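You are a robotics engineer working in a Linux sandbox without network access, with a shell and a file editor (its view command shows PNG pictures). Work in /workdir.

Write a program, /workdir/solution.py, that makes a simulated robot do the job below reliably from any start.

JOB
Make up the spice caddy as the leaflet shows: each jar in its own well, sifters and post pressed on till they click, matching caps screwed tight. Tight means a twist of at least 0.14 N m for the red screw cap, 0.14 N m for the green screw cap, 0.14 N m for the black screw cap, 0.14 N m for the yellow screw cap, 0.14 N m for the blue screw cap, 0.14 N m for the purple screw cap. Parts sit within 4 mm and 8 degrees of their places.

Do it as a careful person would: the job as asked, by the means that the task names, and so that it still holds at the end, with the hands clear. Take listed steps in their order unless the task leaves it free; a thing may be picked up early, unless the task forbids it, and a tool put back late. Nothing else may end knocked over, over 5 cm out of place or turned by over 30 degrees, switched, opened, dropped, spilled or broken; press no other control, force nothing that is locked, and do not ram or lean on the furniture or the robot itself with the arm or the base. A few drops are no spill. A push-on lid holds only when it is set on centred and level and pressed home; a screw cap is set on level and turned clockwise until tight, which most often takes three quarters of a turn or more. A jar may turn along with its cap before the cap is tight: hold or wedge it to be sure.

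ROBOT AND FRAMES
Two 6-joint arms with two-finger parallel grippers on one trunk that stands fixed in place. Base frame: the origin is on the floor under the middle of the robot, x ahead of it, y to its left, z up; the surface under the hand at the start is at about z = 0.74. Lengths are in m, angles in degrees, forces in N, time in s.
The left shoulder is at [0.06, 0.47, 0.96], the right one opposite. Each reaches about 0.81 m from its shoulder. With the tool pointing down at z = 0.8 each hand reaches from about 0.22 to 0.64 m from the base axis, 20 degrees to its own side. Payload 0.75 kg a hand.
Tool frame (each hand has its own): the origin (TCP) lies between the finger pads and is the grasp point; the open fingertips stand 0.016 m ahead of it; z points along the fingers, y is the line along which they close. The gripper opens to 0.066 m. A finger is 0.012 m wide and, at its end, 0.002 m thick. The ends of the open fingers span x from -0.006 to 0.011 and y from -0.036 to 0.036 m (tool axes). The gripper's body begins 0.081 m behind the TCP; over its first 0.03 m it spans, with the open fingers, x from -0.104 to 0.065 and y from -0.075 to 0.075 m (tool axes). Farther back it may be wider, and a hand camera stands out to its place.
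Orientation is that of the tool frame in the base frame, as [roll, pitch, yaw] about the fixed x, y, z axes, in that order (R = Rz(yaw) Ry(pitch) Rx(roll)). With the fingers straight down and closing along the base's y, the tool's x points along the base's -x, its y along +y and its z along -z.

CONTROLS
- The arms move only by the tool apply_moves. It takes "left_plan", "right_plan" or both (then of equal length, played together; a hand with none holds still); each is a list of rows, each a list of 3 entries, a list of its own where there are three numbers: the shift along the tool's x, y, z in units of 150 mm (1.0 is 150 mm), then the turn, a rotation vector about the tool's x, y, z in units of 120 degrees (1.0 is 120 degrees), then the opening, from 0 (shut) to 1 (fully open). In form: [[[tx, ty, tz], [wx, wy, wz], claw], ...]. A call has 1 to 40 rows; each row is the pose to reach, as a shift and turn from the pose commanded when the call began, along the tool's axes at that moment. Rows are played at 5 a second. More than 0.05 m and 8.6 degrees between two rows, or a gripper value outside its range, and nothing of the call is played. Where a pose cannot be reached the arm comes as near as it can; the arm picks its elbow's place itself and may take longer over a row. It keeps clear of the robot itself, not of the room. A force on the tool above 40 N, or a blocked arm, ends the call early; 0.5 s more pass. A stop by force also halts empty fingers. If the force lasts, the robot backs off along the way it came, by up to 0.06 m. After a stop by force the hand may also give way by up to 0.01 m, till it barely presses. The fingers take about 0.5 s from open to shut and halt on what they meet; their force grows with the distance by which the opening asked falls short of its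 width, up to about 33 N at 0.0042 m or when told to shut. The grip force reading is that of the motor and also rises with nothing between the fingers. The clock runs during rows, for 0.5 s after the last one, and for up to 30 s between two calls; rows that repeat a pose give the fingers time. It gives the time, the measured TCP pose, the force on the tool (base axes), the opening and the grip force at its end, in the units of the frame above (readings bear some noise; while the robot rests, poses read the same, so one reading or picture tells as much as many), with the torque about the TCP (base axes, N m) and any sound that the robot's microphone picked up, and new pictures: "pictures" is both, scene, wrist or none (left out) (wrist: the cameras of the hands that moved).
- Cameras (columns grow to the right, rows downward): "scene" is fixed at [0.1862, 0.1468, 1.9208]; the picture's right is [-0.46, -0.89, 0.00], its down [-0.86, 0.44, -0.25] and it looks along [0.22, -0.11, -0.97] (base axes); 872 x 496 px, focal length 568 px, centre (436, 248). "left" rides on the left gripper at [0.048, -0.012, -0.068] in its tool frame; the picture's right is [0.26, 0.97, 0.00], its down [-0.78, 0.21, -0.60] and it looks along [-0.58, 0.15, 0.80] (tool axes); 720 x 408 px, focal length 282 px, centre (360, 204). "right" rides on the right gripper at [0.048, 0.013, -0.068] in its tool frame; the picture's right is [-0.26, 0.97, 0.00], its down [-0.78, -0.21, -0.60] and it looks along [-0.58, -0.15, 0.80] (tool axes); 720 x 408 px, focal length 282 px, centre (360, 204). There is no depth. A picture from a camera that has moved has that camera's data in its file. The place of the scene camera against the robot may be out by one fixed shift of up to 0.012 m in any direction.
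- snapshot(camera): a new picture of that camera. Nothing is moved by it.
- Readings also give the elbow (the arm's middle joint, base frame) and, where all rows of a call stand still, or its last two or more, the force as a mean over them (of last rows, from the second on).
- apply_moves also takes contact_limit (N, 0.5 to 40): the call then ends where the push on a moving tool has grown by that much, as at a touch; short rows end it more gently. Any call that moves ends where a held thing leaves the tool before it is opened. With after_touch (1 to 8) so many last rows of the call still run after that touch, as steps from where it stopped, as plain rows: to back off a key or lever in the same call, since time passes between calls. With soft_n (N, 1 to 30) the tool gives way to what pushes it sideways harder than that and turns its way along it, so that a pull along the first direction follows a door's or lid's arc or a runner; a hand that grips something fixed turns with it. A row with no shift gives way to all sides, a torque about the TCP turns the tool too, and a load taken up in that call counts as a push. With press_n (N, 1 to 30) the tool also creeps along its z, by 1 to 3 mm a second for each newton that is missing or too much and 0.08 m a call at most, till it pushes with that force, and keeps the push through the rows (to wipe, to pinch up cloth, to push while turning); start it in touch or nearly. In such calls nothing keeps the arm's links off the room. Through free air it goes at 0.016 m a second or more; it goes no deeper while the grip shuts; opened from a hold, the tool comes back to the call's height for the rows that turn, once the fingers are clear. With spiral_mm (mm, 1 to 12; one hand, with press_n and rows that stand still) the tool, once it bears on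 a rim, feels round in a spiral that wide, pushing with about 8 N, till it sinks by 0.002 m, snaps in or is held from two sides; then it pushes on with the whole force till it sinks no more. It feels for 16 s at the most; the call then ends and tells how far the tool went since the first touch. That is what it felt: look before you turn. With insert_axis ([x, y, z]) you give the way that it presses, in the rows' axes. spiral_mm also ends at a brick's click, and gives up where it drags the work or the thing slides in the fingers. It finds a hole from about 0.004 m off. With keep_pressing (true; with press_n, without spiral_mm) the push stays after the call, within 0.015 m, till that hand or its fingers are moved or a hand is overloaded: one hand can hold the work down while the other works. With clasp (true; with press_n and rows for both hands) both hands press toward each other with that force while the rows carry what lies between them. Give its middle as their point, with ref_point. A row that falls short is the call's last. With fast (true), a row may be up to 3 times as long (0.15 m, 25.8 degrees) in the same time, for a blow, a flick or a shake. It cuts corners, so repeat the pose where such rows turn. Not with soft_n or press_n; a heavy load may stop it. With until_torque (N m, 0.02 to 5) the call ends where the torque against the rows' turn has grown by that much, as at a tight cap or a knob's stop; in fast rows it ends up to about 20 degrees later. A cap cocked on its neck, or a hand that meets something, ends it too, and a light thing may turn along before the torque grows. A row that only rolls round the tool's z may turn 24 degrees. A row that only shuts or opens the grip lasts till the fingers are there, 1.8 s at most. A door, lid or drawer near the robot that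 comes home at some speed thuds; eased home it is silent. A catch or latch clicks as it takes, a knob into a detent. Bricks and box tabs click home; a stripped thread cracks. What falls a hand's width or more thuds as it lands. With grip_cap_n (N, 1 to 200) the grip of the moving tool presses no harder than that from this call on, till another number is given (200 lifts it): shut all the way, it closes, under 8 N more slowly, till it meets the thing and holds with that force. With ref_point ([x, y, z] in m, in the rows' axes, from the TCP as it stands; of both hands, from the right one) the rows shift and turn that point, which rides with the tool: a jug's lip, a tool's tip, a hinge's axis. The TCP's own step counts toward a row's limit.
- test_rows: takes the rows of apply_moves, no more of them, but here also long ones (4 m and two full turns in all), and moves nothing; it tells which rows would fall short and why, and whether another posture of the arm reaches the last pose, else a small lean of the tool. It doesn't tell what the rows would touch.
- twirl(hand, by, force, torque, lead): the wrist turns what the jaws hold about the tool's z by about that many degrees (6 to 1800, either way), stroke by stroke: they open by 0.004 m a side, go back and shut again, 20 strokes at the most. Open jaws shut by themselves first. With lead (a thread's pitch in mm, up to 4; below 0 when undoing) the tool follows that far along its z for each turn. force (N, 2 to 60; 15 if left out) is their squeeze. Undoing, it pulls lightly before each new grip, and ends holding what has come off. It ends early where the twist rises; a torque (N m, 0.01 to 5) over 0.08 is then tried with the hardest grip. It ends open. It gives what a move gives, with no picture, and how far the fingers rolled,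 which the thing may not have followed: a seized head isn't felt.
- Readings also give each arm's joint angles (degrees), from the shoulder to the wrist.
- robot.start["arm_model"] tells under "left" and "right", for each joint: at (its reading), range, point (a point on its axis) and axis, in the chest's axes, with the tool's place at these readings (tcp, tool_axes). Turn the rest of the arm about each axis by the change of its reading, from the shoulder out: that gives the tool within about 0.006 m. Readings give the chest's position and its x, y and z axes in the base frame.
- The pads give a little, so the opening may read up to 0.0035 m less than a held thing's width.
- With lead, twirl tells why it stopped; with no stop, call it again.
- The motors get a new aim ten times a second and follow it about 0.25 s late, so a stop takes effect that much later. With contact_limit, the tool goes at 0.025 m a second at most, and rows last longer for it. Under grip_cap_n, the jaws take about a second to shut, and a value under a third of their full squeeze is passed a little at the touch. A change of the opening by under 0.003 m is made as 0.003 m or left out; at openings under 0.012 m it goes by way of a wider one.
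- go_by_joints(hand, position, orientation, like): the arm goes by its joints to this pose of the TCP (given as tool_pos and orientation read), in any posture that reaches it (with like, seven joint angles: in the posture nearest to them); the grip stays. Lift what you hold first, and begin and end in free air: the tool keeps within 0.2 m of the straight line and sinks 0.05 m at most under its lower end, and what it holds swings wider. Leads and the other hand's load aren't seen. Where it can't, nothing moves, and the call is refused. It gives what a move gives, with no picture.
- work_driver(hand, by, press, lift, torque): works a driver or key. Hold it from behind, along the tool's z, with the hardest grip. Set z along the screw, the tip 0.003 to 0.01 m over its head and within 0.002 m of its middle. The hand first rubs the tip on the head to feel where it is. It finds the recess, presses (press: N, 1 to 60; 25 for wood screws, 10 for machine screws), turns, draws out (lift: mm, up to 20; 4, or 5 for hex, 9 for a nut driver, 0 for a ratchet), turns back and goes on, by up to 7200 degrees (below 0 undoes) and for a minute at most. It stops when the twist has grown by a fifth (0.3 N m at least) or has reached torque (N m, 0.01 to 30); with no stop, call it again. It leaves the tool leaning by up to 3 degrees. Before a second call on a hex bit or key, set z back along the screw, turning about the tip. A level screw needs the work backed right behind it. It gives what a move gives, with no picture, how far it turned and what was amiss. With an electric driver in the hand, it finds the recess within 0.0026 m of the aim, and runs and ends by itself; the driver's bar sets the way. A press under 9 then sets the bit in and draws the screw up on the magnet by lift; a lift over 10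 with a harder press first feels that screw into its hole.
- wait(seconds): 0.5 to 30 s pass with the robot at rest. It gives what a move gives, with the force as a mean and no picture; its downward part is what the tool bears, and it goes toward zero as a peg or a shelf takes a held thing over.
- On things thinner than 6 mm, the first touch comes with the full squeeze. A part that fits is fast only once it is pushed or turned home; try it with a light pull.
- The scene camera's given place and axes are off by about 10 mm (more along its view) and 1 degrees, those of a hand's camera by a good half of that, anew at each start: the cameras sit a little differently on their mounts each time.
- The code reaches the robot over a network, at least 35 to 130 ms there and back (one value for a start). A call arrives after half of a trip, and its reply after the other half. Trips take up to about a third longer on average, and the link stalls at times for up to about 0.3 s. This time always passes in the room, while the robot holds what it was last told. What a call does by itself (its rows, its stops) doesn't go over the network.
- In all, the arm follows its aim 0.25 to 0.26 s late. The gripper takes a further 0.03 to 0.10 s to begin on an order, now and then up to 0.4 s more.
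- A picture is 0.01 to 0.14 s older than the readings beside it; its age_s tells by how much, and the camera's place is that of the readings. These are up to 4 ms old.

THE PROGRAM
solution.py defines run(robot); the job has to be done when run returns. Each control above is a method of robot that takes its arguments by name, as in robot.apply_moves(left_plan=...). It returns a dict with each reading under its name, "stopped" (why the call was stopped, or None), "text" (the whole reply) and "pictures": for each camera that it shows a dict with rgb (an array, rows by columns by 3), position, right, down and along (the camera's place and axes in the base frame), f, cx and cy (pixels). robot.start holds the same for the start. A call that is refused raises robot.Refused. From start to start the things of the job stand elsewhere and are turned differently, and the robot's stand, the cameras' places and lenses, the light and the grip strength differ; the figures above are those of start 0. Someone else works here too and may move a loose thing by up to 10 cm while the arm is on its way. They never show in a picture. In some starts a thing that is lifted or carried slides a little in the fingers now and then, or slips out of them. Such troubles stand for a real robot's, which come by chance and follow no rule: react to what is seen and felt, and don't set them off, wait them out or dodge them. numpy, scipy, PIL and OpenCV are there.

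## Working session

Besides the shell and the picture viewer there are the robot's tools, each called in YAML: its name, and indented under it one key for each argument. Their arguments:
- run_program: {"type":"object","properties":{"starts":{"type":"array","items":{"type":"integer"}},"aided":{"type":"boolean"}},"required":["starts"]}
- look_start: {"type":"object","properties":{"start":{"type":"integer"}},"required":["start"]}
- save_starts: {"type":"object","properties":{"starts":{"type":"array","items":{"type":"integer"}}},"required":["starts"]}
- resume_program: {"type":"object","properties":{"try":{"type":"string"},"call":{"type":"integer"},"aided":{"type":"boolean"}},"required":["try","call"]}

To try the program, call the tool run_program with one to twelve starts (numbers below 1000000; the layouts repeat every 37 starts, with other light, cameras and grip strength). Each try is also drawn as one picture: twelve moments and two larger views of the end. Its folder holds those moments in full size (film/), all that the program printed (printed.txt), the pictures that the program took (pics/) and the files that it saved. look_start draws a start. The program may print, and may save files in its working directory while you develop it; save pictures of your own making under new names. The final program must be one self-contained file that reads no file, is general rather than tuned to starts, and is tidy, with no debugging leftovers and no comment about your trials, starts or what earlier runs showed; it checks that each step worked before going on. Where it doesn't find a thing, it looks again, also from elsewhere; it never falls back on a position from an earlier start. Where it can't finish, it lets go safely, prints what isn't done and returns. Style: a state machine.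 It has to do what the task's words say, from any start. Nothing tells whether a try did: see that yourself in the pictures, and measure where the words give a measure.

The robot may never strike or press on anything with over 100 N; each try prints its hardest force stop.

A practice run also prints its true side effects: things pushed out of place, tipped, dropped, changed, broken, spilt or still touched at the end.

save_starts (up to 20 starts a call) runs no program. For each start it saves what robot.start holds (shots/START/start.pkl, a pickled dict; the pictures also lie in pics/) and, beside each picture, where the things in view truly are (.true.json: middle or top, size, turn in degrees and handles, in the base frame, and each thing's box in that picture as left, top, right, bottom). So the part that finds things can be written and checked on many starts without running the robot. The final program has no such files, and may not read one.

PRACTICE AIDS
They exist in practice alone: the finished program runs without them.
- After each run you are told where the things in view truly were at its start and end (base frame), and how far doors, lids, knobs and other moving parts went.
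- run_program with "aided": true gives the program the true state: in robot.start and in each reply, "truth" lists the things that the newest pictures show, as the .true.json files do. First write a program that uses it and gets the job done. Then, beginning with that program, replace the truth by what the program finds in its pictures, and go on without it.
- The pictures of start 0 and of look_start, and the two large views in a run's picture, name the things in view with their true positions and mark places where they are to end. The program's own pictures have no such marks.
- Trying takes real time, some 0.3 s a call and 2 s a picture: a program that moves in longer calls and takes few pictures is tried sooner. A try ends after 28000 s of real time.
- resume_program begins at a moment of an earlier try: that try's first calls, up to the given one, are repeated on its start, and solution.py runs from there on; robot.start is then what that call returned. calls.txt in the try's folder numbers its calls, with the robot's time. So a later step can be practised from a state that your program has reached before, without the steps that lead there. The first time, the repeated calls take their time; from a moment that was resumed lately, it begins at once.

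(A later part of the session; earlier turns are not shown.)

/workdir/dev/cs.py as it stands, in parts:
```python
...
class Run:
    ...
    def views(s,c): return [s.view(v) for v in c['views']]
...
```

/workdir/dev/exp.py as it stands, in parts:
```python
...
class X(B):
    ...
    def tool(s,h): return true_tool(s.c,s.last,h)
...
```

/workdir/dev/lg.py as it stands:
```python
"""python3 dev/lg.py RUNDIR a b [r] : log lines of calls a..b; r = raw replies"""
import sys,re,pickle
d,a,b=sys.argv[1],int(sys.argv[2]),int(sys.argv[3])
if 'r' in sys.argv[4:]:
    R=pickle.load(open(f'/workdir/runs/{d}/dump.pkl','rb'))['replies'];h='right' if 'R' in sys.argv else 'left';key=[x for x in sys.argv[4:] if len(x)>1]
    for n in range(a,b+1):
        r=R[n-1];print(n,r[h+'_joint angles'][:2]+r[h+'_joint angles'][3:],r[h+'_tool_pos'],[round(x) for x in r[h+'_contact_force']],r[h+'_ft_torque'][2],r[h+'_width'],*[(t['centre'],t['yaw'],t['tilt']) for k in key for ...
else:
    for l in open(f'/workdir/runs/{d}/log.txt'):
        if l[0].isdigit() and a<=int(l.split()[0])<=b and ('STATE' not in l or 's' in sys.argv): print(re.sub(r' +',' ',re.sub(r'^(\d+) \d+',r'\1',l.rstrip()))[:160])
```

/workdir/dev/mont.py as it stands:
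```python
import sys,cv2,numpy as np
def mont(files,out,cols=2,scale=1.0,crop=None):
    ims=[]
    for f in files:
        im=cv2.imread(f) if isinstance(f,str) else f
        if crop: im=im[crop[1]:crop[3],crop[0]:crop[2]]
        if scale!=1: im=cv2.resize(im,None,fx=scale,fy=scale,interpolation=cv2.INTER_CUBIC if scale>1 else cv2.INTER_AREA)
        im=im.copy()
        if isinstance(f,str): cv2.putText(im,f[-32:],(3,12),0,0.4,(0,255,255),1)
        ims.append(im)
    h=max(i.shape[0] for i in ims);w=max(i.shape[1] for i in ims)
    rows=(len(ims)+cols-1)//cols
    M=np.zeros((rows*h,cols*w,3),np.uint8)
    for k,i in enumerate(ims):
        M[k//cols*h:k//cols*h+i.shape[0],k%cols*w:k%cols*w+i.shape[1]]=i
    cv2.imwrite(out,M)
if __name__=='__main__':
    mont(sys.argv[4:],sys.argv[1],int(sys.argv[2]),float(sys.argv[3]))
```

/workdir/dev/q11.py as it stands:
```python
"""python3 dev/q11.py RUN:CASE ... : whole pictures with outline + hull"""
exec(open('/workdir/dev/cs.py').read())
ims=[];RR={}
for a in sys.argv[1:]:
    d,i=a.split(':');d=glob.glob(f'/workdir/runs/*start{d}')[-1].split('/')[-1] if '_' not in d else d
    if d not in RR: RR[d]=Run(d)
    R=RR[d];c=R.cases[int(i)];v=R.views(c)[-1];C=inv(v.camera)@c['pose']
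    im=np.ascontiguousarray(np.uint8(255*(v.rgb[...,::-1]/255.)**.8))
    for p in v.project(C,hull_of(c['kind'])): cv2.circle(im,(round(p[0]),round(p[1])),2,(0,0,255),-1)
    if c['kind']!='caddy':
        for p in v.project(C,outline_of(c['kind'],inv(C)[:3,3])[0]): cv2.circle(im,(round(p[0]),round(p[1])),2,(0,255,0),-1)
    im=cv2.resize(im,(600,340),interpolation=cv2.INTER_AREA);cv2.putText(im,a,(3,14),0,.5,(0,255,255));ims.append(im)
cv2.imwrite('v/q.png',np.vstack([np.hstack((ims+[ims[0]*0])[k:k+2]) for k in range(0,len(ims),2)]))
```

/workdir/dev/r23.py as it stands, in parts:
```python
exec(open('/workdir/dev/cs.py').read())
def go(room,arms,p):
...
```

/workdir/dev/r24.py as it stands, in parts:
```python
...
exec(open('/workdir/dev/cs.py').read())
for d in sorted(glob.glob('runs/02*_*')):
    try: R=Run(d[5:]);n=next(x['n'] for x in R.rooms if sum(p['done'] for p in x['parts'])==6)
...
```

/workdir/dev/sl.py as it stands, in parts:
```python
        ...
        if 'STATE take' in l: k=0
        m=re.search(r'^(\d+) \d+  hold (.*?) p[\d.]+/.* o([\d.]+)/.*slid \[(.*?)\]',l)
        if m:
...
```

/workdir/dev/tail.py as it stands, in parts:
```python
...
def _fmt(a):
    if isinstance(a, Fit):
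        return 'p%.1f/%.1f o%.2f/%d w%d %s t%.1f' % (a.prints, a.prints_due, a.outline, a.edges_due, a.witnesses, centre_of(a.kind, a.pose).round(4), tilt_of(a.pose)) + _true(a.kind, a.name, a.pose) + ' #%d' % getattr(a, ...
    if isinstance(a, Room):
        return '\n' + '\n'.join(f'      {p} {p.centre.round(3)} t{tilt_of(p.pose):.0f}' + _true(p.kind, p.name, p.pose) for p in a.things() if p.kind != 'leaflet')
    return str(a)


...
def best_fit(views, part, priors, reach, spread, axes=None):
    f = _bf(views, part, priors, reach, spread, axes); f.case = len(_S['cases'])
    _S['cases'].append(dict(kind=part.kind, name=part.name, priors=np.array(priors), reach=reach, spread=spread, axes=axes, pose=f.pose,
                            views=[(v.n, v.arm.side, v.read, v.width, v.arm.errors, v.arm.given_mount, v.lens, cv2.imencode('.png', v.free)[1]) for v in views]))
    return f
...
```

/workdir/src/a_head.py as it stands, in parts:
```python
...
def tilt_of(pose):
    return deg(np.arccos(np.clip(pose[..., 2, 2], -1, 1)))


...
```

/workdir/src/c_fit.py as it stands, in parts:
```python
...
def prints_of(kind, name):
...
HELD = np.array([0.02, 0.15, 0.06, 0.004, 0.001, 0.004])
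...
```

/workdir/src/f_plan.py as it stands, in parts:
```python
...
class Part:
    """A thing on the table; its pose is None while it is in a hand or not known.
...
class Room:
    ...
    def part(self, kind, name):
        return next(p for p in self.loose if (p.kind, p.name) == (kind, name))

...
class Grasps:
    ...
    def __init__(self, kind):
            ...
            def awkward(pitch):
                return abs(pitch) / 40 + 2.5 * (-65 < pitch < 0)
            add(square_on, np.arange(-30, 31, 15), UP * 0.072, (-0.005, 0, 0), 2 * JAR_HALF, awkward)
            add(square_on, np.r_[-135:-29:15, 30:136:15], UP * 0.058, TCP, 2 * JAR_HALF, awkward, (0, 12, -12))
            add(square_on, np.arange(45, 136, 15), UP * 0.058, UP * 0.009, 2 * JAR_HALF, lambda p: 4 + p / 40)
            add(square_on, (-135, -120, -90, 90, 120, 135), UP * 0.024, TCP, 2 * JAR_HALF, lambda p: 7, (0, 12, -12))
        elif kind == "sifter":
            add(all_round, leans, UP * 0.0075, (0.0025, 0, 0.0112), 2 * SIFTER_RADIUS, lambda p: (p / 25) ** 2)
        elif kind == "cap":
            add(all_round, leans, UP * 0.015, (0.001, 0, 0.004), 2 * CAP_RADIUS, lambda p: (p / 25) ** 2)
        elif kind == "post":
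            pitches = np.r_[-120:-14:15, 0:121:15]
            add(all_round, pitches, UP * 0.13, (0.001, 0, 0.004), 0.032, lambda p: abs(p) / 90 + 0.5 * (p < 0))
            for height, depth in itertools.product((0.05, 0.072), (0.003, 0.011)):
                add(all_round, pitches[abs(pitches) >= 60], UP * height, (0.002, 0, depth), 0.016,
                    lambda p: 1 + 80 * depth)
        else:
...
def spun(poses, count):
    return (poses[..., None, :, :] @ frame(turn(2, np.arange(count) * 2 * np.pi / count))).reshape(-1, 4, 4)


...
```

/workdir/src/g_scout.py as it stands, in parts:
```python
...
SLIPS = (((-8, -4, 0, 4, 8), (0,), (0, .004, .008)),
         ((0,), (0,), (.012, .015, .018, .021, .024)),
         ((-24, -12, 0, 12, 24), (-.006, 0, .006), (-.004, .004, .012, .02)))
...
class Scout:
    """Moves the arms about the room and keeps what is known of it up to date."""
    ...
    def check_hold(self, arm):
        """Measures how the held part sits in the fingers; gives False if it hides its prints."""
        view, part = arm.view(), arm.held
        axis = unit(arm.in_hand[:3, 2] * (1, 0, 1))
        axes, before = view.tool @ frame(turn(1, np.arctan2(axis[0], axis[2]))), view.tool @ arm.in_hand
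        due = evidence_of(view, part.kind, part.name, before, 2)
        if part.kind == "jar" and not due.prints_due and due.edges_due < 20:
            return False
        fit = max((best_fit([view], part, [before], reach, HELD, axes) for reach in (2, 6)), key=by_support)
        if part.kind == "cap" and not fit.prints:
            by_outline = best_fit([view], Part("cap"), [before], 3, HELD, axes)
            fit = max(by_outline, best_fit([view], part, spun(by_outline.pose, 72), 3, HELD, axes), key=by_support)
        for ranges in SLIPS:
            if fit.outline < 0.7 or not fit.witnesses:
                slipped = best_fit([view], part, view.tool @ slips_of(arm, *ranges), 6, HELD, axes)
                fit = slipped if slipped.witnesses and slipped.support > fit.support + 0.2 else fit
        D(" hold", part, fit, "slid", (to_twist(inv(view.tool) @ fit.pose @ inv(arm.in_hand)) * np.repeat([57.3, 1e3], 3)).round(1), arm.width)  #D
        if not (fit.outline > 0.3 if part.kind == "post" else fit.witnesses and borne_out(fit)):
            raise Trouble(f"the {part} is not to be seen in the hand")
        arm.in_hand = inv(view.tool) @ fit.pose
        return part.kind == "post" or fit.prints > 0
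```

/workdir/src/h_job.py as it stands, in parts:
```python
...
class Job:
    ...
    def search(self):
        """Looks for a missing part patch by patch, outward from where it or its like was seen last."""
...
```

```bash
cd /workdir && python3 - <<'E'
import glob,re
for f in sorted(glob.glob('/workdir/runs/0[12]*_*/log.txt')):
    if f[14:17]<'018': continue
    L=open(f).read().split('\n')
    for i,l in enumerate(L):
        if 'TROUBLE' in l and 'left the tool' in l:
            j=max(k for k in range(i) if ' plans ' in L[k]);print('==',f[14:26])
            for s in L[j:i+1]:
                if 'STATE' not in s and '!!' not in s and 'update' not in s: print('  ',re.sub(r'\s+',' ',s)[:200])
E
```

```text
== 018_start104
   1728 2314 plans post [(1.2, 'left', 45, True)]
   1738 2324 creep 32.9/3.1 16.5/0.6 5.5/2.4 3.3/0.7 0.6/0.1 [-5. 0. 3.]
   1739 2326 grip 0.0303
   1741 2328 hold post p0.0/0.0 o0.83/31 w1 [0.5723 0.5496 0.781 ] t84.1 #226 slid [-0.2 -0.7 -0.7 -0.2 0.7 4. ] 0.0303
   1751 2350 TROUBLE post stopped in row 1 (left hand): the held thing left the tool; the commanded pose is now the measured one
== 019_start110
   403 641 plans onion jar [(13.5, 'left', 105, False)]
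   403 641 route margin 0.0021 True 131 [0.023 0.02 ] [[0.55, 0.46, 0.89], [0.28, 0.62, 0.83]]
   419 668 creep 44.0/2.4 24.2/3.2 12.6/1.7 6.0/2.1 3.6/1.6 3.1/1.6 3.1/1.4 1.2/1.2 -0.9/1.6 -1.2/0.8 [ 0. -0. 2.]
   420 669 grip 0.0428
   422 671 hold onion jar p0.5/0.5 o0.78/22 w1 [0.2841 0.6123 0.789 ] t90.0 err[-5 1 0] tt90 #54 slid [ 1.2 0.7 0.4 0.9 -0.1 -0.9] 0.0428
   423 678 TROUBLE onion jar stopped in row 4 (left hand): the held thing left the tool; the commanded pose is now the measured one
== 019_start113
   139 283 plans post [(5.4, 'left', 45, False)]
   153 303 creep 32.7/0.5 13.3/0.5 4.6/0.8 2.5/1.9 1.3/0.9 0.2/1.9 0.0/1.3 0.1/0.7 [-1. 1. 3.]
   154 305 grip 0.0302
   156 307 hold post p0.0/0.0 o0.84/36 w1 [0.4565 0.2306 0.7757] t86.7 #12 slid [ 1. -3.9 -0.4 0.6 0.5 0.9] 0.0302
   157 311 TROUBLE post stopped in row 6 (left hand): the held thing left the tool; the commanded pose is now the measured one
== 020_start121
   1585 2331 plans post [(0.3, 'left', 0, True)]
   1595 2345 creep 29.9/0.5 10.4/0.6 3.6/0.6 -0.2/0.7 [1. 0. 2.]
   1596 2347 grip 0.0304
   1597 2349 TROUBLE post stopped in row 4 (left hand): the held thing left the tool; the commanded pose is now the measured one
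== 021_start123
   349 561 plans mustard jar [(0.1, 'left', 0, True)]
   360 574 creep 42.5/0.3 23.1/1.7 12.2/0.1 4.0/1.5 2.7/0.6 0.9/0.9 [ 2. -0. 2.]
   361 575 grip 0.0432
   363 578 hold mustard jar p1.0/1.0 o0.86/37 w1 [0.5361 0.4356 0.8208] t1.2 err[ 3 -1 -2] tt0 #64 slid [ 0.7 1. 0.5 1.3 0.5 -0.1] 0.0432
   364 580 TROUBLE mustard jar stopped in row 4 (left hand): the held thing left the tool; the commanded pose is now the measured one
== 023_start203
   370 587 plans pepper jar [(12.4, 'left', -135, False)]
   384 608 creep 45.6/4.1 24.7/2.6 12.9/3.2 6.3/2.4 4.0/1.6 1.7/1.3 1.4/1.4 1.4/1.2 0.3/0.3 [ 1. -1. 1.]
   385 609 grip 0.0429
   387 611 hold pepper jar p0.5/0.5 o0.73/21 w1 [0.2965 0.6452 0.7876] t90.1 err[-1 -2 2] tt90 #57 slid [-0.1 -0. 0.2 0.5 -0.3 -0.2] 0.0429
   387 611 route margin 0.0006 True 0 [-0.001 0.028] [[0.29, 0.65, 0.79], [0.3, 0.41, 0.8]]
   388 619 TROUBLE pepper jar stopped in row 5 (left hand): the held thing left the tool; the commanded pose is now the measured one
== 024_start212
   1309 1810 plans post [(7.5, 'left', -60, False)]
   1330 1832 creep 32.3/3.5 19.0/2.4 10.6/3.5 7.5/2.5 5.5/3.0 4.8/2.7 4.3/2.7 4.2/2.3 3.8/2.6 3.9/2.6 3.8/2.7 3.7/2.6 3.2/2.8 3.6/2.6 3.6/2.5 3.5/2.5 [-4. -3. 7.]
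   1332 1834 grip 0.0162
   1334 1836 hold post p0.0/0.0 o0.67/41 w1 [0.7049 0.5326 0.7745] t89.3 #236 slid [ 0.1 0.1 0.7 -2.9 0.1 4.4] 0.0162
   1335 1839 TROUBLE post stopped in row 4 (left hand): the held thing left the tool; the commanded pose is now the measured one
== 024_start214
   386 628 plans thyme jar [(0.4, 'left', 0, True)]
   397 644 creep 43.4/0.9 23.0/1.0 8.7/0.5 2.4/0.9 -1.0/1.1 [-2. 0. 1.]
   398 646 grip 0.0428
   400 648 hold thyme jar p1.0/1.0 o0.80/39 w1 [0.4903 0.3849 0.8247] t1.0 err[ 9 -2 0] tt0 #76 slid [-0.5 1.4 -1.4 -0.4 -0.3 -2.3] 0.0428
   401 651 TROUBLE thyme jar stopped in row 4 (left hand): the held thing left the tool; the commanded pose is now the measured one
```

```bash
cd /workdir && python3 dev/lg.py 024_start210 838 870 s| cut -c1-420; echo; python3 dev/lg.py 024_start214 1362 1378 s| grep -v twist | cut -c1-170; echo; python3 dev/lg.py 024_start237 516 545 s| cut -c1-170
```

```text
841 creep 10.7/0.5 6.4/0.7 2.9/1.3 0.8/0.4 [ 1. -1. 2.]
844 creep 4.6/0.2 4.0/0.4 -2.1/0.7 [ 1. -1. 4.]
846 creep 2.7/1.3 2.6/0.7 [-1. 1. 13.]
846 STATE press_home thyme sifter left
847 press 9 [ 0.3 -1.1 15. ] 0.8643
848 !! snap None
848 press 15 [ 3.1 -2.3 18.9] 0.8633 snap
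848 STATE release thyme sifter left
852 STATE check thyme sifter left
852 STATE choose thyme sifter left
852 STATE plan paprika sifter left
852 plans paprika sifter [(1.4, 'left', 20, True)]
852 STATE approach paprika sifter left
853 short [-0.3 4. -8. 0.3 3.8 -0.1] time: 1342.0
853 TROUBLE paprika sifter the arm fell short
853 STATE recover paprika sifter left
855 STATE choose paprika sifter left
855 STATE plan paprika sifter left
855 plans paprika sifter [(1.8, 'left', -20, True)]
855 STATE approach paprika sifter left
859 update paprika sifter p2.0/2.0 o0.68/39 w2 [ 0.3707 -0.1058 0.7463] t1.4 err[ -61 -144 -105] tt0 #159 moved [-0.6 -0.1 0.3]
860 STATE take paprika sifter left
866 creep 21.5/1.1 9.6/2.1 6.0/1.4 3.7/0.5 1.1/0.5 0.1/0.4 [-6. 13. 2.]
867 grip 0.0368
868 STATE deliver paprika sifter left
869 hold paprika sifter p1.0/1.0 o0.61/13 w1 [ 0.373 -0.1073 0.7714] t0.6 err[ -59 -145 -80] tt0 #160 slid [ 0.1 -0.3 0.3 -1.4 -0.2 0.2] 0.0368
869 STATE insert paprika sifter left

1362 grip 0.0445
1368 STATE check_cap pepper cap left
1372 update pepper cap p2.0/2.0 o0.65/78 w2 [0.4015 0.0873 0.8516] t4.2 err[ 6 -3 5] tt0 #267 moved [-1.2 -2.1 4.1]
1372 screwed pepper cap aside 1.3 high -0.6 tilt 4.2
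1372 TROUBLE pepper cap the pepper cap is not down on its jar
1372 STATE recover pepper cap left
1374 STATE choose pepper cap left
1374 STATE check pepper cap left
1378 update pepper cap p2.0/2.0 o0.76/92 w2 [0.4021 0.089 0.8476] t0.6 err[ 6 -1 1] tt0 #268 moved [ 1.3 2.3 -4. ]
1378 check pepper cap aside 1.5 high -4.6 tilt 0.6 True
1378 STATE reach_cap pepper cap left

519 update onion sifter p0.7/2.0 o0.79/38 w1 [ 0.3854 -0.456 0.7454] t0.8 err[-8 0 -1] tt0 #101 moved [-0. -0.8 -0.6]
520 STATE take onion sifter right
524 creep 19.9/1.1 6.2/2.3 2.6/1.0 -0.2/1.1 [-3. 0. 2.]
525 grip 0.037
526 STATE deliver onion sifter right
527 hold onion sifter p0.0/1.0 o0.00/0 w0 [ 0.3863 -0.4555 0.7705] t1.0 err[-8 1 0] tt0 #102 slid [-0. -0. -0. -0. -0. -0.] 0.037
527 TROUBLE onion sifter the onion sifter is not to be seen in the hand
527 STATE recover onion sifter right
529 STATE deliver onion sifter right
530 hold onion sifter p0.0/0.0 o0.54/30 w1 [ 0.3857 -0.4369 0.7999] t14.5 err[-10 13 -2] tt1 #111 slid [ 0.7 16.6 6.5 -14.3 -2.2 7.7] 0.037
532 hold onion sifter p0.0/1.0 o0.00/0 w0 [ 0.385 -0.4523 0.7687] t1.1 err[-11 13 1] tt17 #112 slid [ 0. 0. 0. -0. -0. 0.] 0.037
532 TROUBLE onion sifter the onion sifter is not to be seen in the hand
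532 STATE recover onion sifter right
534 STATE deliver onion sifter right
535 hold onion sifter p0.0/1.0 o0.00/0 w0 [ 0.3874 -0.4459 0.8006] t3.1 err[-11 13 2] tt18 #117 slid [ 0. -0. 0. 0. -0. -0.] 0.037
535 TROUBLE onion sifter the onion sifter is not to be seen in the hand
535 STATE recover onion sifter right
537 STATE abandon onion sifter right
544 creep 4.3/0.9 3.7/1.0 3.1/1.7 1.3/2.7 1.1/2.9 -0.6/2.6 [4. 5. 2.]
```

```bash
cd /workdir && python3 dev/q11.py 237:101 237:102 237:111 210:160; python3 dev/lg.py 024_start237 545 600 | grep -v creep | cut -c1-170 | head -20; sed -n 1,112p src/c_fit.py
```

```text
557 found onion sifter p4.0/4.0 o0.72/147 w4 [ 0.453 -0.0801 0.7453] t0.9 err[-8 1 -1] tt0 #-1
557 plans salt sifter [(11.0, 'right', 10, False)]
561 update salt sifter p2.0/2.0 o0.88/75 w2 [ 0.3505 -0.286 0.7558] t0.0 err[-7 2 0] tt0 #122 moved [-0.2 0.8 -0.2]
569 grip 0.0366
571 hold salt sifter p1.0/1.0 o0.84/26 w1 [ 0.35 -0.2859 0.7823] t0.2 err[-7 1 -1] tt0 #123 slid [-0.6 -0.1 -0.2 0.3 0.2 0.2] 0.0366
573 hold salt sifter p1.0/1.0 o0.84/26 w1 [ 0.4059 -0.0453 0.763 ] t1.5 err[-8 1 -1] tt2 #125 slid [-0.3 -0.1 -0.1 -0.1 -0.1 0.2] 0.0366
581 update salt sifter p1.0/1.0 o0.79/37 w1 [ 0.4089 -0.0396 0.7451] t0.6 err[-8 1 -1] tt0 #127 moved [ 0.5 0.6 -0.9]
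581 plans salt sifter [(4.6, 'left', 10, True)]
584 update salt sifter p1.0/1.0 o0.78/37 w1 [ 0.4085 -0.0399 0.7456] t0.6 err[-8 1 0] tt0 #128 moved [-0.5 -0.4 0.5]
590 grip 0.037
592 hold salt sifter p1.0/1.0 o0.77/25 w1 [ 0.4089 -0.0385 0.7654] t0.4 err[-9 1 -1] tt1 #129 slid [-0. 0.9 -0.2 0.3 -0.1 0.1] 0.037
596 update salt jar p2.0/2.0 o0.64/81 w2 [0.4532 0.1352 0.8009] t0.7 err[-8 1 -1] tt0 #131 moved [ 0.6 -1.1 -1. ]
598 hold salt sifter p1.0/1.0 o0.66/25 w1 [0.4502 0.135 0.8761] t0.1 err[-9 2 0] tt0 #132 slid [-0.2 0.1 -0.2 0. -0. 0. ] 0.037
# ---------------------------------------------------------------- what the parts look like

# Type size of each spice's name, in mm.
TYPE_SIZE = {"caddy": dict(zip(SPICES, (13.17, 13.12, 9.85, 11.92, 13.46, 10.9))),
             "jar": dict(zip(SPICES, (8.95, 11.48, 5.94, 7.1, 8.35, 6.53))),
             "cap": dict(zip(SPICES, (9.25, 11.22, 6.27, 7.61, 8.78, 7.0)))}
LABEL_HEIGHT, LABEL_HALF, LABEL_OUT, CADDY_LABEL_ROW = 0.058, (0.0175, 0.012), 0.0224, 0.083
PROFILES = {"sifter": ((0, .0186), (.001, .0189), (.0108, .0189), (SIFTER_TOP, .0181)),
            "cap": ((0, .0226), (.001, .023), (.024, .023), (CAP_TOP, .0227)),
            "post": POST_PROFILE,
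            "neck": ((JAR_BODY, .019), (.0955, .019), (.096, .0165), (JAR_TOP, .0165))}
HEIGHTS = {"caddy": CADDY_TOP, "jar": JAR_TOP, "sifter": SIFTER_TOP, "cap": CAP_TOP, "post": POST_TOP}


def print_at(origin, across, down, pitch):
    """The map from a stencil's (x, y, 1) to points of a part."""
    return np.c_[np.r_[across, 0] * pitch, np.r_[down, 0] * pitch, np.r_[origin, 1]]


@lru_cache(None)
def prints_of(kind, name):
    flat = (1, 0, 0), (0, -1, 0)
    if kind == "caddy":
        return [(spice, print_at((well[0], np.sign(well[1]) * CADDY_LABEL_ROW, CADDY_TOP), *flat,
                                 TYPE_SIZE[kind][spice] / 2e4)) for spice, well in WELLS.items()]
    if kind == "jar":
        front = print_at((0, -LABEL_OUT, LABEL_HEIGHT), (1, 0, 0), -UP, TYPE_SIZE[kind][name] / 2e4)
        return [(name, frame(turn(2, k * np.pi / 2)) @ front) for k in range(4)]
    if kind == "cap" and name:
        return [(name, print_at(UP * (CAP_TOP + 0.0007), *flat, TYPE_SIZE[kind][name] / 2e4))]
    return [(DOTS, print_at(UP * (SIFTER_TOP + 0.0005), *flat, 0.001))] if kind == "sifter" else []


def label_outline(eye):
    """Points and tangents along the borders of those of a jar's labels that face the eye."""
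    along = np.linspace(-0.8, 0.8, 7)
    spots = np.r_[grid(along, (-1, 1)), grid((-1, 1), along[::2])] * LABEL_HALF
    points = np.c_[spots[:, 0], np.full(len(spots), -LABEL_OUT), spots[:, 1] + LABEL_HEIGHT]
    tangents = np.eye(3)[[0] * 14 + [2] * 8]
    faces = turn(2, np.arange(4) * np.pi / 2)
    faces = faces[(unit(eye - faces @ (0, -LABEL_OUT, LABEL_HEIGHT)) * faces[:, :, 1]).sum(1) < -0.25]
    return [(v @ faces.transpose(0, 2, 1)).reshape(-1, 3) for v in (points, tangents)]


def turned_outline(profile, eye):
    """Points and tangents of the visible contour of a part that is round about its z."""
    (z, r), domed = np.array(profile).T, profile is POST_PROFILE
    bearing, distance = np.arctan2(eye[1], eye[0]), np.hypot(eye[0], eye[1]) + 1e-9
    run = np.r_[0, np.cumsum(np.hypot(np.diff(z), np.diff(r)))]
    heights = np.interp(np.arange(0.002, run[-1] - 0.001, 0.004), run, z)
    radii, slopes = np.interp(heights, z, r), (np.diff(r) / np.diff(z))[np.searchsorted(z, heights) - 1]
    grazing = (radii + slopes * (eye[2] - heights)) / distance
    side = abs(grazing) < 0.98
    points, tangents = [], []
    for sign in (1, -1):
        out = turn(2, bearing + sign * np.arccos(grazing[side]))[:, :, 0]
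        points.append(out * radii[side, None] + UP * heights[side, None])
        tangents.append(out * slopes[side, None] + UP)
    around = turn(2, np.arange(32) * np.pi / 16)
    rings = np.zeros((32, len(z)), bool)
    rings[:, 0], rings[:, -1] = True, not domed
    facing = (around[:, :2, 0] @ eye[:2])[:, None] > r[1:] + np.diff(r) / np.diff(z) * (eye[2] - z[1:])
    rings[:, 1:-1] = np.diff(facing, axis=1) & domed
    rings[:, 1] |= domed and distance < 0.4 * eye[2]
    at, k = rings.nonzero()
    points.append(around[at, :, 0] * r[k, None] + UP * z[k, None])
    tangents.append(around[at, :, 1])
    points, tangents = np.concatenate(points), np.concatenate(tangents)
    rays = points[:, None] + unit(eye - points)[:, None] * np.geomspace(0.002, 0.16, 24)[:, None]
    inside = norm(rays[..., :2], axis=2) < np.interp(rays[..., 2], z, r, 0, 0) - 0.0001
    return points[~inside.any(1)], tangents[~inside.any(1)]


def outline_of(kind, eye):
    """Points and tangents of those edges of a part that show clearly from the eye."""
    points, tangents = turned_outline(PROFILES["neck" if kind == "jar" else kind], eye)
    beyond = unit(points[:, :2]) @ unit(eye[:2]) < 0.3
    if kind == "jar":
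        return [np.r_[a, b[beyond & (points[:, 2] > 0.09)]] for a, b in zip(label_outline(eye), (points, tangents))]
    clear = beyond | (points[:, 2] < SIFTER_TOP) | (kind != "sifter")
    return points[clear], tangents[clear]


@lru_cache(None)
def hull_of(kind):
    """Points spread over a part's surface."""
    if kind == "caddy":
        points = grid(np.linspace(-1, 1, 17), np.linspace(-1, 1, 13), (0.15, 1))
        return points[abs(points[:, :2]).max(1) == 1] * np.r_[CADDY_HALF, CADDY_TOP]
    if kind == "leaflet":
        return grid((0,), (-1.05, 1.05), (0, 2)) * (0, *LEAFLET_HALF[::-1]) @ turn(1, LEAFLET_LEAN).T
    if kind == "jar":
        body = grid((-1, 0, 1), (-1, 0, 1), np.linspace(0, 1, 4)) * (JAR_HALF, JAR_HALF, JAR_BODY)
        return np.r_[body, hull_of("neck")]
    z, r = np.array(PROFILES[kind]).T
    heights = np.linspace(z[0], z[-1], 2 + int((z[-1] - z[0]) / 0.012))
    around = turn(2, np.arange(12) * np.pi / 6)[:, :, 0]
    return np.concatenate([around * np.interp(h, z, r) + UP * h for h in heights])


def centre_of(kind, pose):
    return carry(pose, UP * HEIGHTS[kind] / 2)


def floor_of(kind, pose):
    """The height of a part's lowest point above the table."""
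    return carry(pose, hull_of(kind))[..., 2].min(-1) - TABLE


# ---------------------------------------------------------------- views and pose fitting

FINGER_SECTIONS = ((0.016, -0.004, 0.008, 0.003), (0.0, -0.012, 0.012, 0.010),
```

View /workdir/v/q.png

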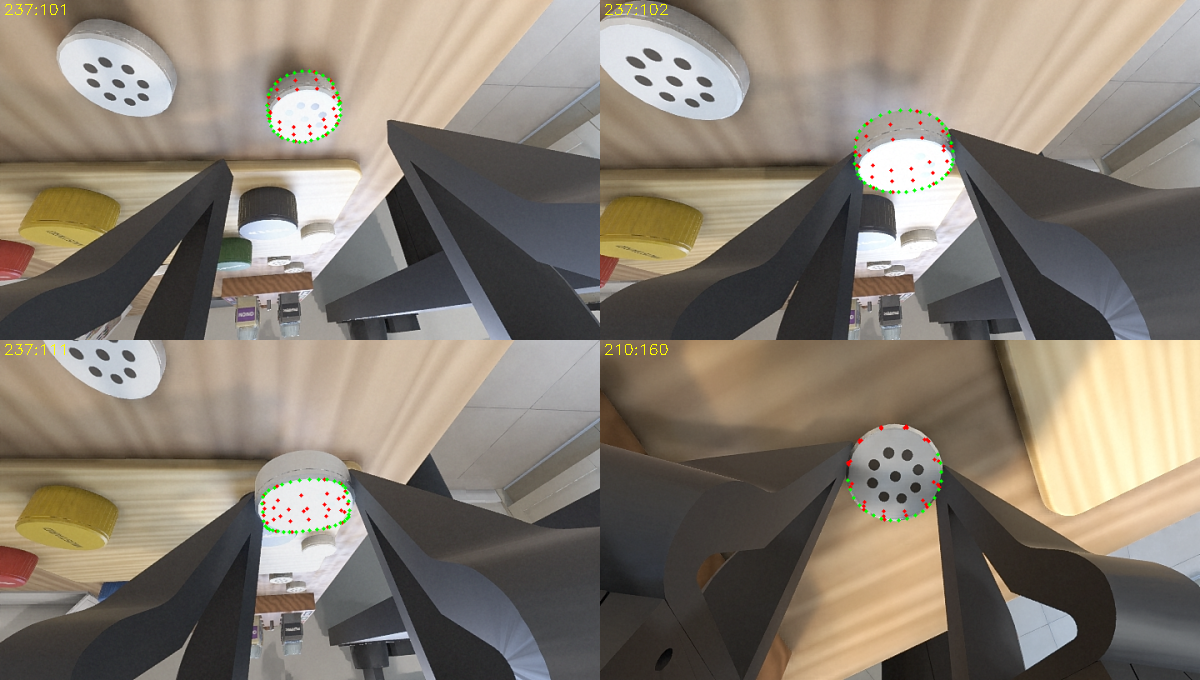

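```bash
cd /workdir && grep -n 'prints_of(' src/*.py | cut -c1-150; sed -n 345,402p src/c_fit.py
```

```text
src/c_fit.py:21:def prints_of(kind, name):
src/c_fit.py:311:    for word, layout in prints_of(kind, name):
src/d_find.py:5:    layout = next(layout for word, layout in prints_of(kind, name) if word == name)[:3] @ turn(2, level)
src/d_find.py:26:    spots = [(p.pose @ layout)[:3, 2] for p in parts for _, layout in prints_of(p.kind, p.name)]
src/g_scout.py:22:        points, sides = glances(np.array([(part.pose @ layout)[:3, 2] for _, layout in prints_of("caddy", "")]))
src/g_scout.py:169:        parts = [p for p in room.things() if prints_of(p.kind, p.name)]
class Fit:
    """A part's pose, refined against some views, and how well they bear it out."""

    def __init__(self, views, kind, name, prior, reaches=(5, 3, 2), spread=LOOSE, axes=None):
        if axes is None:
            axes = frame(origin=centre_of(kind, prior))
        self.kind, self.name, self.pose = kind, name, prior
        for reach in reaches:
            self.evidence = [evidence_of(v, kind, name, self.pose, reach) for v in views]
            self.pose = solve_pose(self.evidence, self.pose, prior, axes, spread, reach / 2)
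        self.prints, self.prints_due, self.edges, self.edges_due = np.sum(
            [(0, 0, 0, 0)] + [(e.prints, e.prints_due, e.edges, e.edges_due) for e in self.evidence], 0)
        self.witnesses, self.moved = sum(e.telling for e in self.evidence), norm((self.pose - prior)[:3, 3])
        self.outline = self.edges / (self.edges_due + 5)
        self.support = self.prints + (self.edges - 0.3 * self.edges_due) / 20


def best_fit(views, part, priors, reach, spread, axes=None):
    """The fit from that one of several priors which the views bear out best."""
    fits = [Fit(views, part.kind, part.name, prior, (reach, min(reach, 4), 2, 2), spread, axes) for prior in priors]
    return max(fits, key=by_support)


def calibrate(arms, poses, sightings):
    """Adjusts the arms' errors and the parts' poses together; the first pose is the caddy's.

    sightings holds pairs of an index into poses and the evidence of one view.
    """
    size = len(ERROR_SPREAD)
    first = {arm: size * i for i, arm in enumerate(arms)}
    spread = np.r_[np.tile(ERROR_SPREAD, len(arms)), FLAT * 10, np.tile(LOOSE, len(poses) - 1)]
    for slack in (30, 8, 3, 1.5, 1.5):
        lhs, rhs, cameras = np.diag(spread ** -2.0), np.zeros(len(spread)), {}
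        rhs[:size * len(arms)] = np.concatenate([-arm.errors / ERROR_SPREAD ** 2 for arm in arms])
        for index, e in sightings:
            arm = e.view.arm
            if e.view not in cameras:
                camera = arm.camera_at(e.view.read, arm.errors)
                cameras[e.view] = camera, np.transpose(
                    [to_twist(inv(arm.camera_at(e.view.read, arm.errors + step)) @ camera) * 1e5
                     for step in np.eye(size) * 1e-5])
            camera, by_errors = cameras[e.view]
            misses, slopes = e.linearised(inv(camera) @ poses[index])
            slopes = slopes @ np.c_[by_errors, adjoint(inv(camera) @ frame(origin=poses[index][:3, 3]))]
            trusted = slopes.T / (1 + (misses / slack) ** 2)
            at = np.r_[first[arm] + np.arange(size), size * len(arms) + 6 * index + np.arange(6)]
            lhs[np.ix_(at, at)] += trusted @ slopes
            rhs[at] -= trusted @ misses
        step = np.linalg.solve(lhs, rhs)
        for arm in arms:
            arm.errors = arm.errors + step[first[arm]:first[arm] + size]
        poses = [frame(from_rotvec(v[:3]) @ pose[:3, :3], pose[:3, 3] + v[3:])
                 for pose, v in zip(poses, step[size * len(arms):].reshape(-1, 6))]
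    return poses
```

```bash
cd /workdir && python3 - <<'E'
from dev.ed import *
sub('c','''def prints_of(kind, name):
''','''def prints_of(kind, name):
    """The words on a part and their places; a part without a name is known by its outline alone."""
''')
sub('c','''    if kind == "jar":
        front = print_at''','''    if not name:
        return []
    if kind == "jar":
        front = print_at''')
sub('c','''    if kind == "cap" and name:''','''    if kind == "cap":''')
sub('c',''' *flat, 0.001))] if kind == "sifter" else []''',''' *flat, 0.001))]''')
cut('g','''        if part.kind == "cap" and not fit.prints:''','''        for ranges in SLIPS''','''        if part.name and not fit.prints:
            by_outline = best_fit([view], Part(part.kind), [before], 3, HELD, axes)
            turned = spun(by_outline.pose, 1 if part.kind == "jar" else 72)
            fit = max(by_outline, best_fit([view], part, turned, 3, HELD, axes), key=by_support)
''')
E
cat > dev/r25.py <<'E'
"""redo all holds whose logged fit had no prints"""
exec(open('/workdir/dev/cs.py').read())
def D(*a): print('    ',*['p%.1f/%.1f o%.2f/%d w%d'%(x.prints,x.prints_due,x.outline,x.edges_due,x.witnesses) if isinstance(x,Fit) else x for x in a],end='')
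for d in sorted(glob.glob('runs/02*_*')):
    L=[l for l in open(d+'/log.txt') if ' hold ' in l and 'post' not in l];R=None;last=None
    for l in L:
        if ' p0.0/' not in l and float(re.search(r' o([\d.]+)/',l).group(1))>.4: last=None;continue
        if last: continue
        last=1;R=R or Run(d[5:]);n=int(l.split()[0]);c=next(c for c in R.cases if c['views'][-1][0]==n)
        print(d[-3:],re.sub(r' \[.*?\]','',l.strip(),1)[:120])
        v=R.views(c)[-1];arm=v.arm;arm.view=lambda:v;arm.held=Part(c['kind'],c['name']);arm.in_hand=inv(v.tool)@c['priors'][0]
        try: print(' ->',Scout(None,[]).check_hold(arm),tilt_of(v.tool@arm.in_hand).round(1))
        except Trouble as e: print(' TROUBLE')
E
timeout 550 python3 dev/r25.py
```

```text
115 658 916  hold thyme sifter p0.0/0.0 o0.85/28 w1 t1.4 err[ 0 -6  0] tt0 #113 slid [ 0.   1.3 -0.   0.4 -0.   0.6] 0.0367
      hold thyme sifter p0.0/0.0 o0.85/29 w1 slid [-10.8   1.2 -10.3   0.2  -1.7   0.8] 0.0367 -> False 1.4
116 905 1357  hold salt cap p0.0/0.0 o0.88/37 w1 t16.6 #155 slid [-0.2 -0.2  0.1  0.1  0.7 -2.2] 0.0448
      hold salt cap p0.0/0.0 o0.88/37 w1 slid [-0.2 -0.2  0.1  0.1  0.7 -2.2] 0.0448 -> False 16.6
116 1225 1824  hold thyme cap p0.0/0.0 o0.82/35 w1 t4.5 err[0 5 0] tt4 #209 slid [ 0.2  3.7 -0.3 -0.4 -0.  -0.2] 0.0444
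      hold thyme cap p0.0/0.0 o0.85/35 w1 slid [-5.4  3.7 -8.7 -0.5 -0.2 -0.2] 0.0444 -> False 4.5
117 760 1085  hold onion cap p0.0/0.0 o0.85/35 w1 t14.7 #149 slid [-0.2  1.   0.2  0.  -0.1 -1.9] 0.0445
      hold onion cap p0.0/0.0 o0.83/36 w1 slid [-76.6   0.2 -92.3  -1.9  -1.6  -0.4] 0.0445 -> False 14.6
120 597 863  hold mustard sifter p0.0/0.0 o0.82/28 w1 t1.6 err[ 119 -109   10] tt24 #101 slid [ 0.2  0.6 -0.2  1.2 -0.  -0.4
      hold mustard sifter p0.0/0.0 o0.82/28 w1 slid [ 0.2  0.6 -0.2  1.2 -0.  -0.3] 0.0368 -> False 1.5
123 1234 1705  hold pepper cap p0.0/1.0 o0.00/0 w0 t0.5 err[ 2 -1  0] tt2 #216 slid [-0. -0. -0. -0. -0.  0.] 0.0448
      hold pepper cap p1.0/1.0 o0.59/32 w1 slid [-1.  -0.8 -6.   0.3  0.1  0.1] 0.0448 -> True 0.8
124 217 462  hold paprika jar p0.0/0.0 o0.70/15 w1 t9.8 err[ 6 -3  2] tt2 #9 slid [-0.  -8.2 -0.7  5.2 -1.1 20.8] 0.0429
      hold paprika jar p1.0/1.0 o0.86/40 w1 slid [-1.1  2.1  0.1  4.4  0.1 23.3] 0.0429 -> True 2.0
124 1202 1812  hold paprika cap p0.0/0.0 o0.83/36 w1 t24.4 err[ 1 -2  1] tt24 #185 slid [ 0.1 -0.1 -0.3 -0.6  0.3 -1.4] 0.04
      hold paprika cap p0.0/0.0 o0.85/36 w1 slid [-17.8  -0.3 -17.7  -0.7  -0.6  -1.3] 0.0444 -> False 24.2
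126 1014 1422  hold mustard cap p0.0/0.5 o0.00/0 w0 t0.8 err[-8  0 -1] tt0 #174 slid [ 0.  0.  0. -0. -0.  0.] 0.0445
      hold mustard cap p0.4/0.5 o0.84/32 w1 slid [-0.  -0.3  1.9  0.1  0.1 -0. ] 0.0445 -> True 0.8
126 1049 1473  hold mustard cap p0.0/0.0 o0.44/32 w1 t25.2 err[-10   1   9] tt2 #188 slid [-0.1 25.2 -0.6 -2.9 -1.4 -8.9] 0.
      hold mustard cap p1.0/1.0 o0.78/32 w1 slid [-0.8 -2.7 -1.2  0.6 -0.  -0.4] 0.0445 -> True 2.7
126 1204 1701  hold paprika cap p0.0/1.0 o0.00/0 w0 t0.4 err[-8  1 -2] tt2 #214 slid [ 0. -0. -0. -0.  0.  0.] 0.0445
      hold paprika cap p1.0/1.0 o0.79/33 w1 slid [-0.4  1.5 -0.  -0.1 -0.1 -0.4] 0.0445 -> True 1.4
127 159 346  hold paprika jar p0.0/0.0 o0.74/14 w1 t5.5 err[4 4 1] tt1 #3 slid [ 0.2 -5.4  0.1  4.5 -0.5 20.9] 0.0429
      hold paprika jar p0.9/1.0 o0.84/38 w1 slid [ 0.1  1.7 -0.5  2.9  0.3 23.5] 0.0429 -> True 1.7
147 145 274  hold pepper jar p0.0/1.0 o0.00/0 w0 t60.0 err[-2  3 -2] tt60 #13 slid [-0.  0. -0. -0.  0.  0.] 0.0439
      hold pepper jar p1.0/1.0 o0.65/12 w1 slid [ 7.   0.9  0.1  1.   0.9 -2.1] 0.0439 -> True 59.2
132 253 417  hold mustard jar p0.0/1.0 o0.00/0 w0 t1.8 err[-3  4 20] tt2 #34 slid [ 0. -0.  0.  0.  0. -0.] 0.0433
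      hold mustard jar p1.0/1.0 o0.49/40 w1 slid [-5.3  0.8  0.6  2.7 -0.3 23. ] 0.0433 -> True 7.2
133 220 375  hold mustard jar p0.6/1.0 o0.17/40 w1 t11.6 err[ 10 -10  -5] tt0 #28 slid [-0.  11.9  0.8  0.1 -0.1  4.8] 0.042
      hold mustard jar p1.0/1.0 o0.88/36 w1 slid [ 1.6  1.1  0.6  1.5  0.5 -0.9] 0.0429 -> True 1.1
135 746 1080  hold onion cap p0.0/0.0 o0.69/37 w1 t3.0 #137 slid [-11.4   3.2  -9.2   0.2  -0.2  -1.7] 0.0445
      hold onion cap p0.0/0.0 o0.69/37 w1 slid [-11.4   3.2  -9.2   0.2  -0.2  -1.7] 0.0445 -> False 3.0
135 852 1231  hold salt cap p0.0/0.0 o0.88/35 w1 t23.4 err[3 2 0] tt23 #161 slid [-66.2  -0.  -81.5  -2.4  -1.8  -0.8] 0.044
      hold salt cap p0.0/0.0 o0.88/35 w1 slid [-66.2  -0.  -81.5  -2.4  -1.8  -0.8] 0.0449 -> False 23.4
136 178 361  hold onion jar p0.0/0.0 o0.70/15 w1 t9.4 err[ 7 -1  3] tt1 #19 slid [ 0.  -7.5 -0.2  4.9 -0.6 19.4] 0.043
      hold onion jar p1.0/1.0 o0.78/40 w1 slid [-0.8  3.5 -0.5  3.6  0.4 22.2] 0.043 -> True 2.0
161 1302 1869  hold paprika cap p0.0/0.0 o0.69/37 w1 t25.9 err[ 1 -2  1] tt24 #216 slid [-14.6  -0.5 -13.7  -0.8  -0.8   0.7
      hold paprika cap p0.0/0.0 o0.69/37 w1 slid [-14.6  -0.5 -13.7  -0.8  -0.8   0.7] 0.0445 -> False 25.9
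192 650 938  hold thyme sifter p0.0/0.0 o0.85/28 w1 t30.8 err[ 30 119  18] tt0 #125 slid [-0.1 -0.   0.4 -0.6 -0.1 -1.3] 0.0
      hold thyme sifter p0.0/0.0 o0.85/28 w1 slid [-0.1 -0.   0.4 -0.6 -0.1 -1.3] 0.0369 -> False 30.8
201 838 1214  hold salt cap p0.0/0.0 o0.78/35 w1 t11.3 #150 slid [ 0.  11.3 -0.8 -1.8  0.3 -1.4] 0.0447
      hold salt cap p0.0/0.0 o0.78/35 w1 slid [ 0.  11.3 -0.8 -1.8  0.3 -1.4] 0.0447 -> False 11.3
202 573 864  hold salt sifter p0.0/0.0 o0.81/28 w1 t1.1 err[3 1 0] tt0 #107 slid [ 0.2  0.8 -0.4 -0.7  0.1  1.6] 0.0371
      hold salt sifter p0.0/0.0 o0.84/30 w1 slid [-21.7   0.6 -21.5  -1.6  -2.9   2.8] 0.0371 -> False 0.8
205 834 1194  hold pepper sifter p0.0/0.0 o0.73/28 w1 t2.3 err[0 1 0] tt1 #143 slid [ 0.   1.1  0.1  1.1 -0.1 -0.5] 0.0367
      hold pepper sifter p0.0/0.0 o0.74/28 w1 slid [-87.8   0.7 -81.5  -5.2  -5.5   6.6] 0.0367 -> False 3.3
209 727 1023  hold onion cap p0.0/0.0 o0.85/35 w1 t1.5 #134 slid [-3.3  2.2 -4.3 -0.5 -0.1 -1.2] 0.0442
      hold onion cap p0.0/0.0 o0.85/35 w1 slid [-3.3  2.2 -4.3 -0.5 -0.1 -1.2] 0.0442 -> False 1.5
209 847 1181  hold salt cap p0.0/0.0 o0.88/35 w1 t24.0 #156 slid [-3.2  0.  -3.9 -0.7 -0.1 -0.8] 0.0449
      hold salt cap p0.0/0.0 o0.88/35 w1 slid [-3.2  0.  -3.9 -0.7 -0.1 -0.8] 0.0449 -> False 24.0
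214 268 464  hold salt jar p1.0/1.0 o0.00/0 w1 t87.2 err[13 -4  0] tt91 #43 slid [-0.1 -2.3  0.  -1.4 -0.2 -0.7] 0.0428
      hold salt jar p1.0/1.0 o0.00/0 w1 slid [-0.1 -2.3  0.  -1.4 -0.2 -0.7] 0.0428 -> True 87.2
215 1020 1426  hold salt cap p0.0/0.0 o0.87/33 w1 t0.7 err[170 164  12] tt0 #194 slid [-0.6  1.2  0.6 -1.1 -0.2 -0.6] 0.045
      hold salt cap p0.0/0.0 o0.87/33 w1 slid [-0.6  1.2  0.6 -1.1 -0.2 -0.6] 0.045 -> False 0.7
237 527 808  hold onion sifter p0.0/1.0 o0.00/0 w0 t1.0 err[-8  1  0] tt0 #102 slid [-0. -0. -0. -0. -0. -0.] 0.037
      hold onion sifter p0.0/0.0 o0.65/26 w1 slid [-0.1  1.9  0.   0.2  0.3 -0.8] 0.037 -> False 1.5
242 751 1120  hold paprika sifter p0.0/0.0 o0.73/28 w1 t1.3 err[-1  1  1] tt0 #135 slid [-0.5  1.   0.8  0.6 -0.1 -0.4] 0.03
      hold paprika sifter p0.0/0.0 o0.75/27 w1 slid [-20.    1.1 -14.3   1.3  -2.3  -2.6] 0.0369 -> False 3.4/workdir/dev/r25.py:10: DeprecationWarning: 'count' is passed as positional argument
  print(d[-3:],re.sub(r' \[.*?\]','',l.strip(),1)[:120])
```

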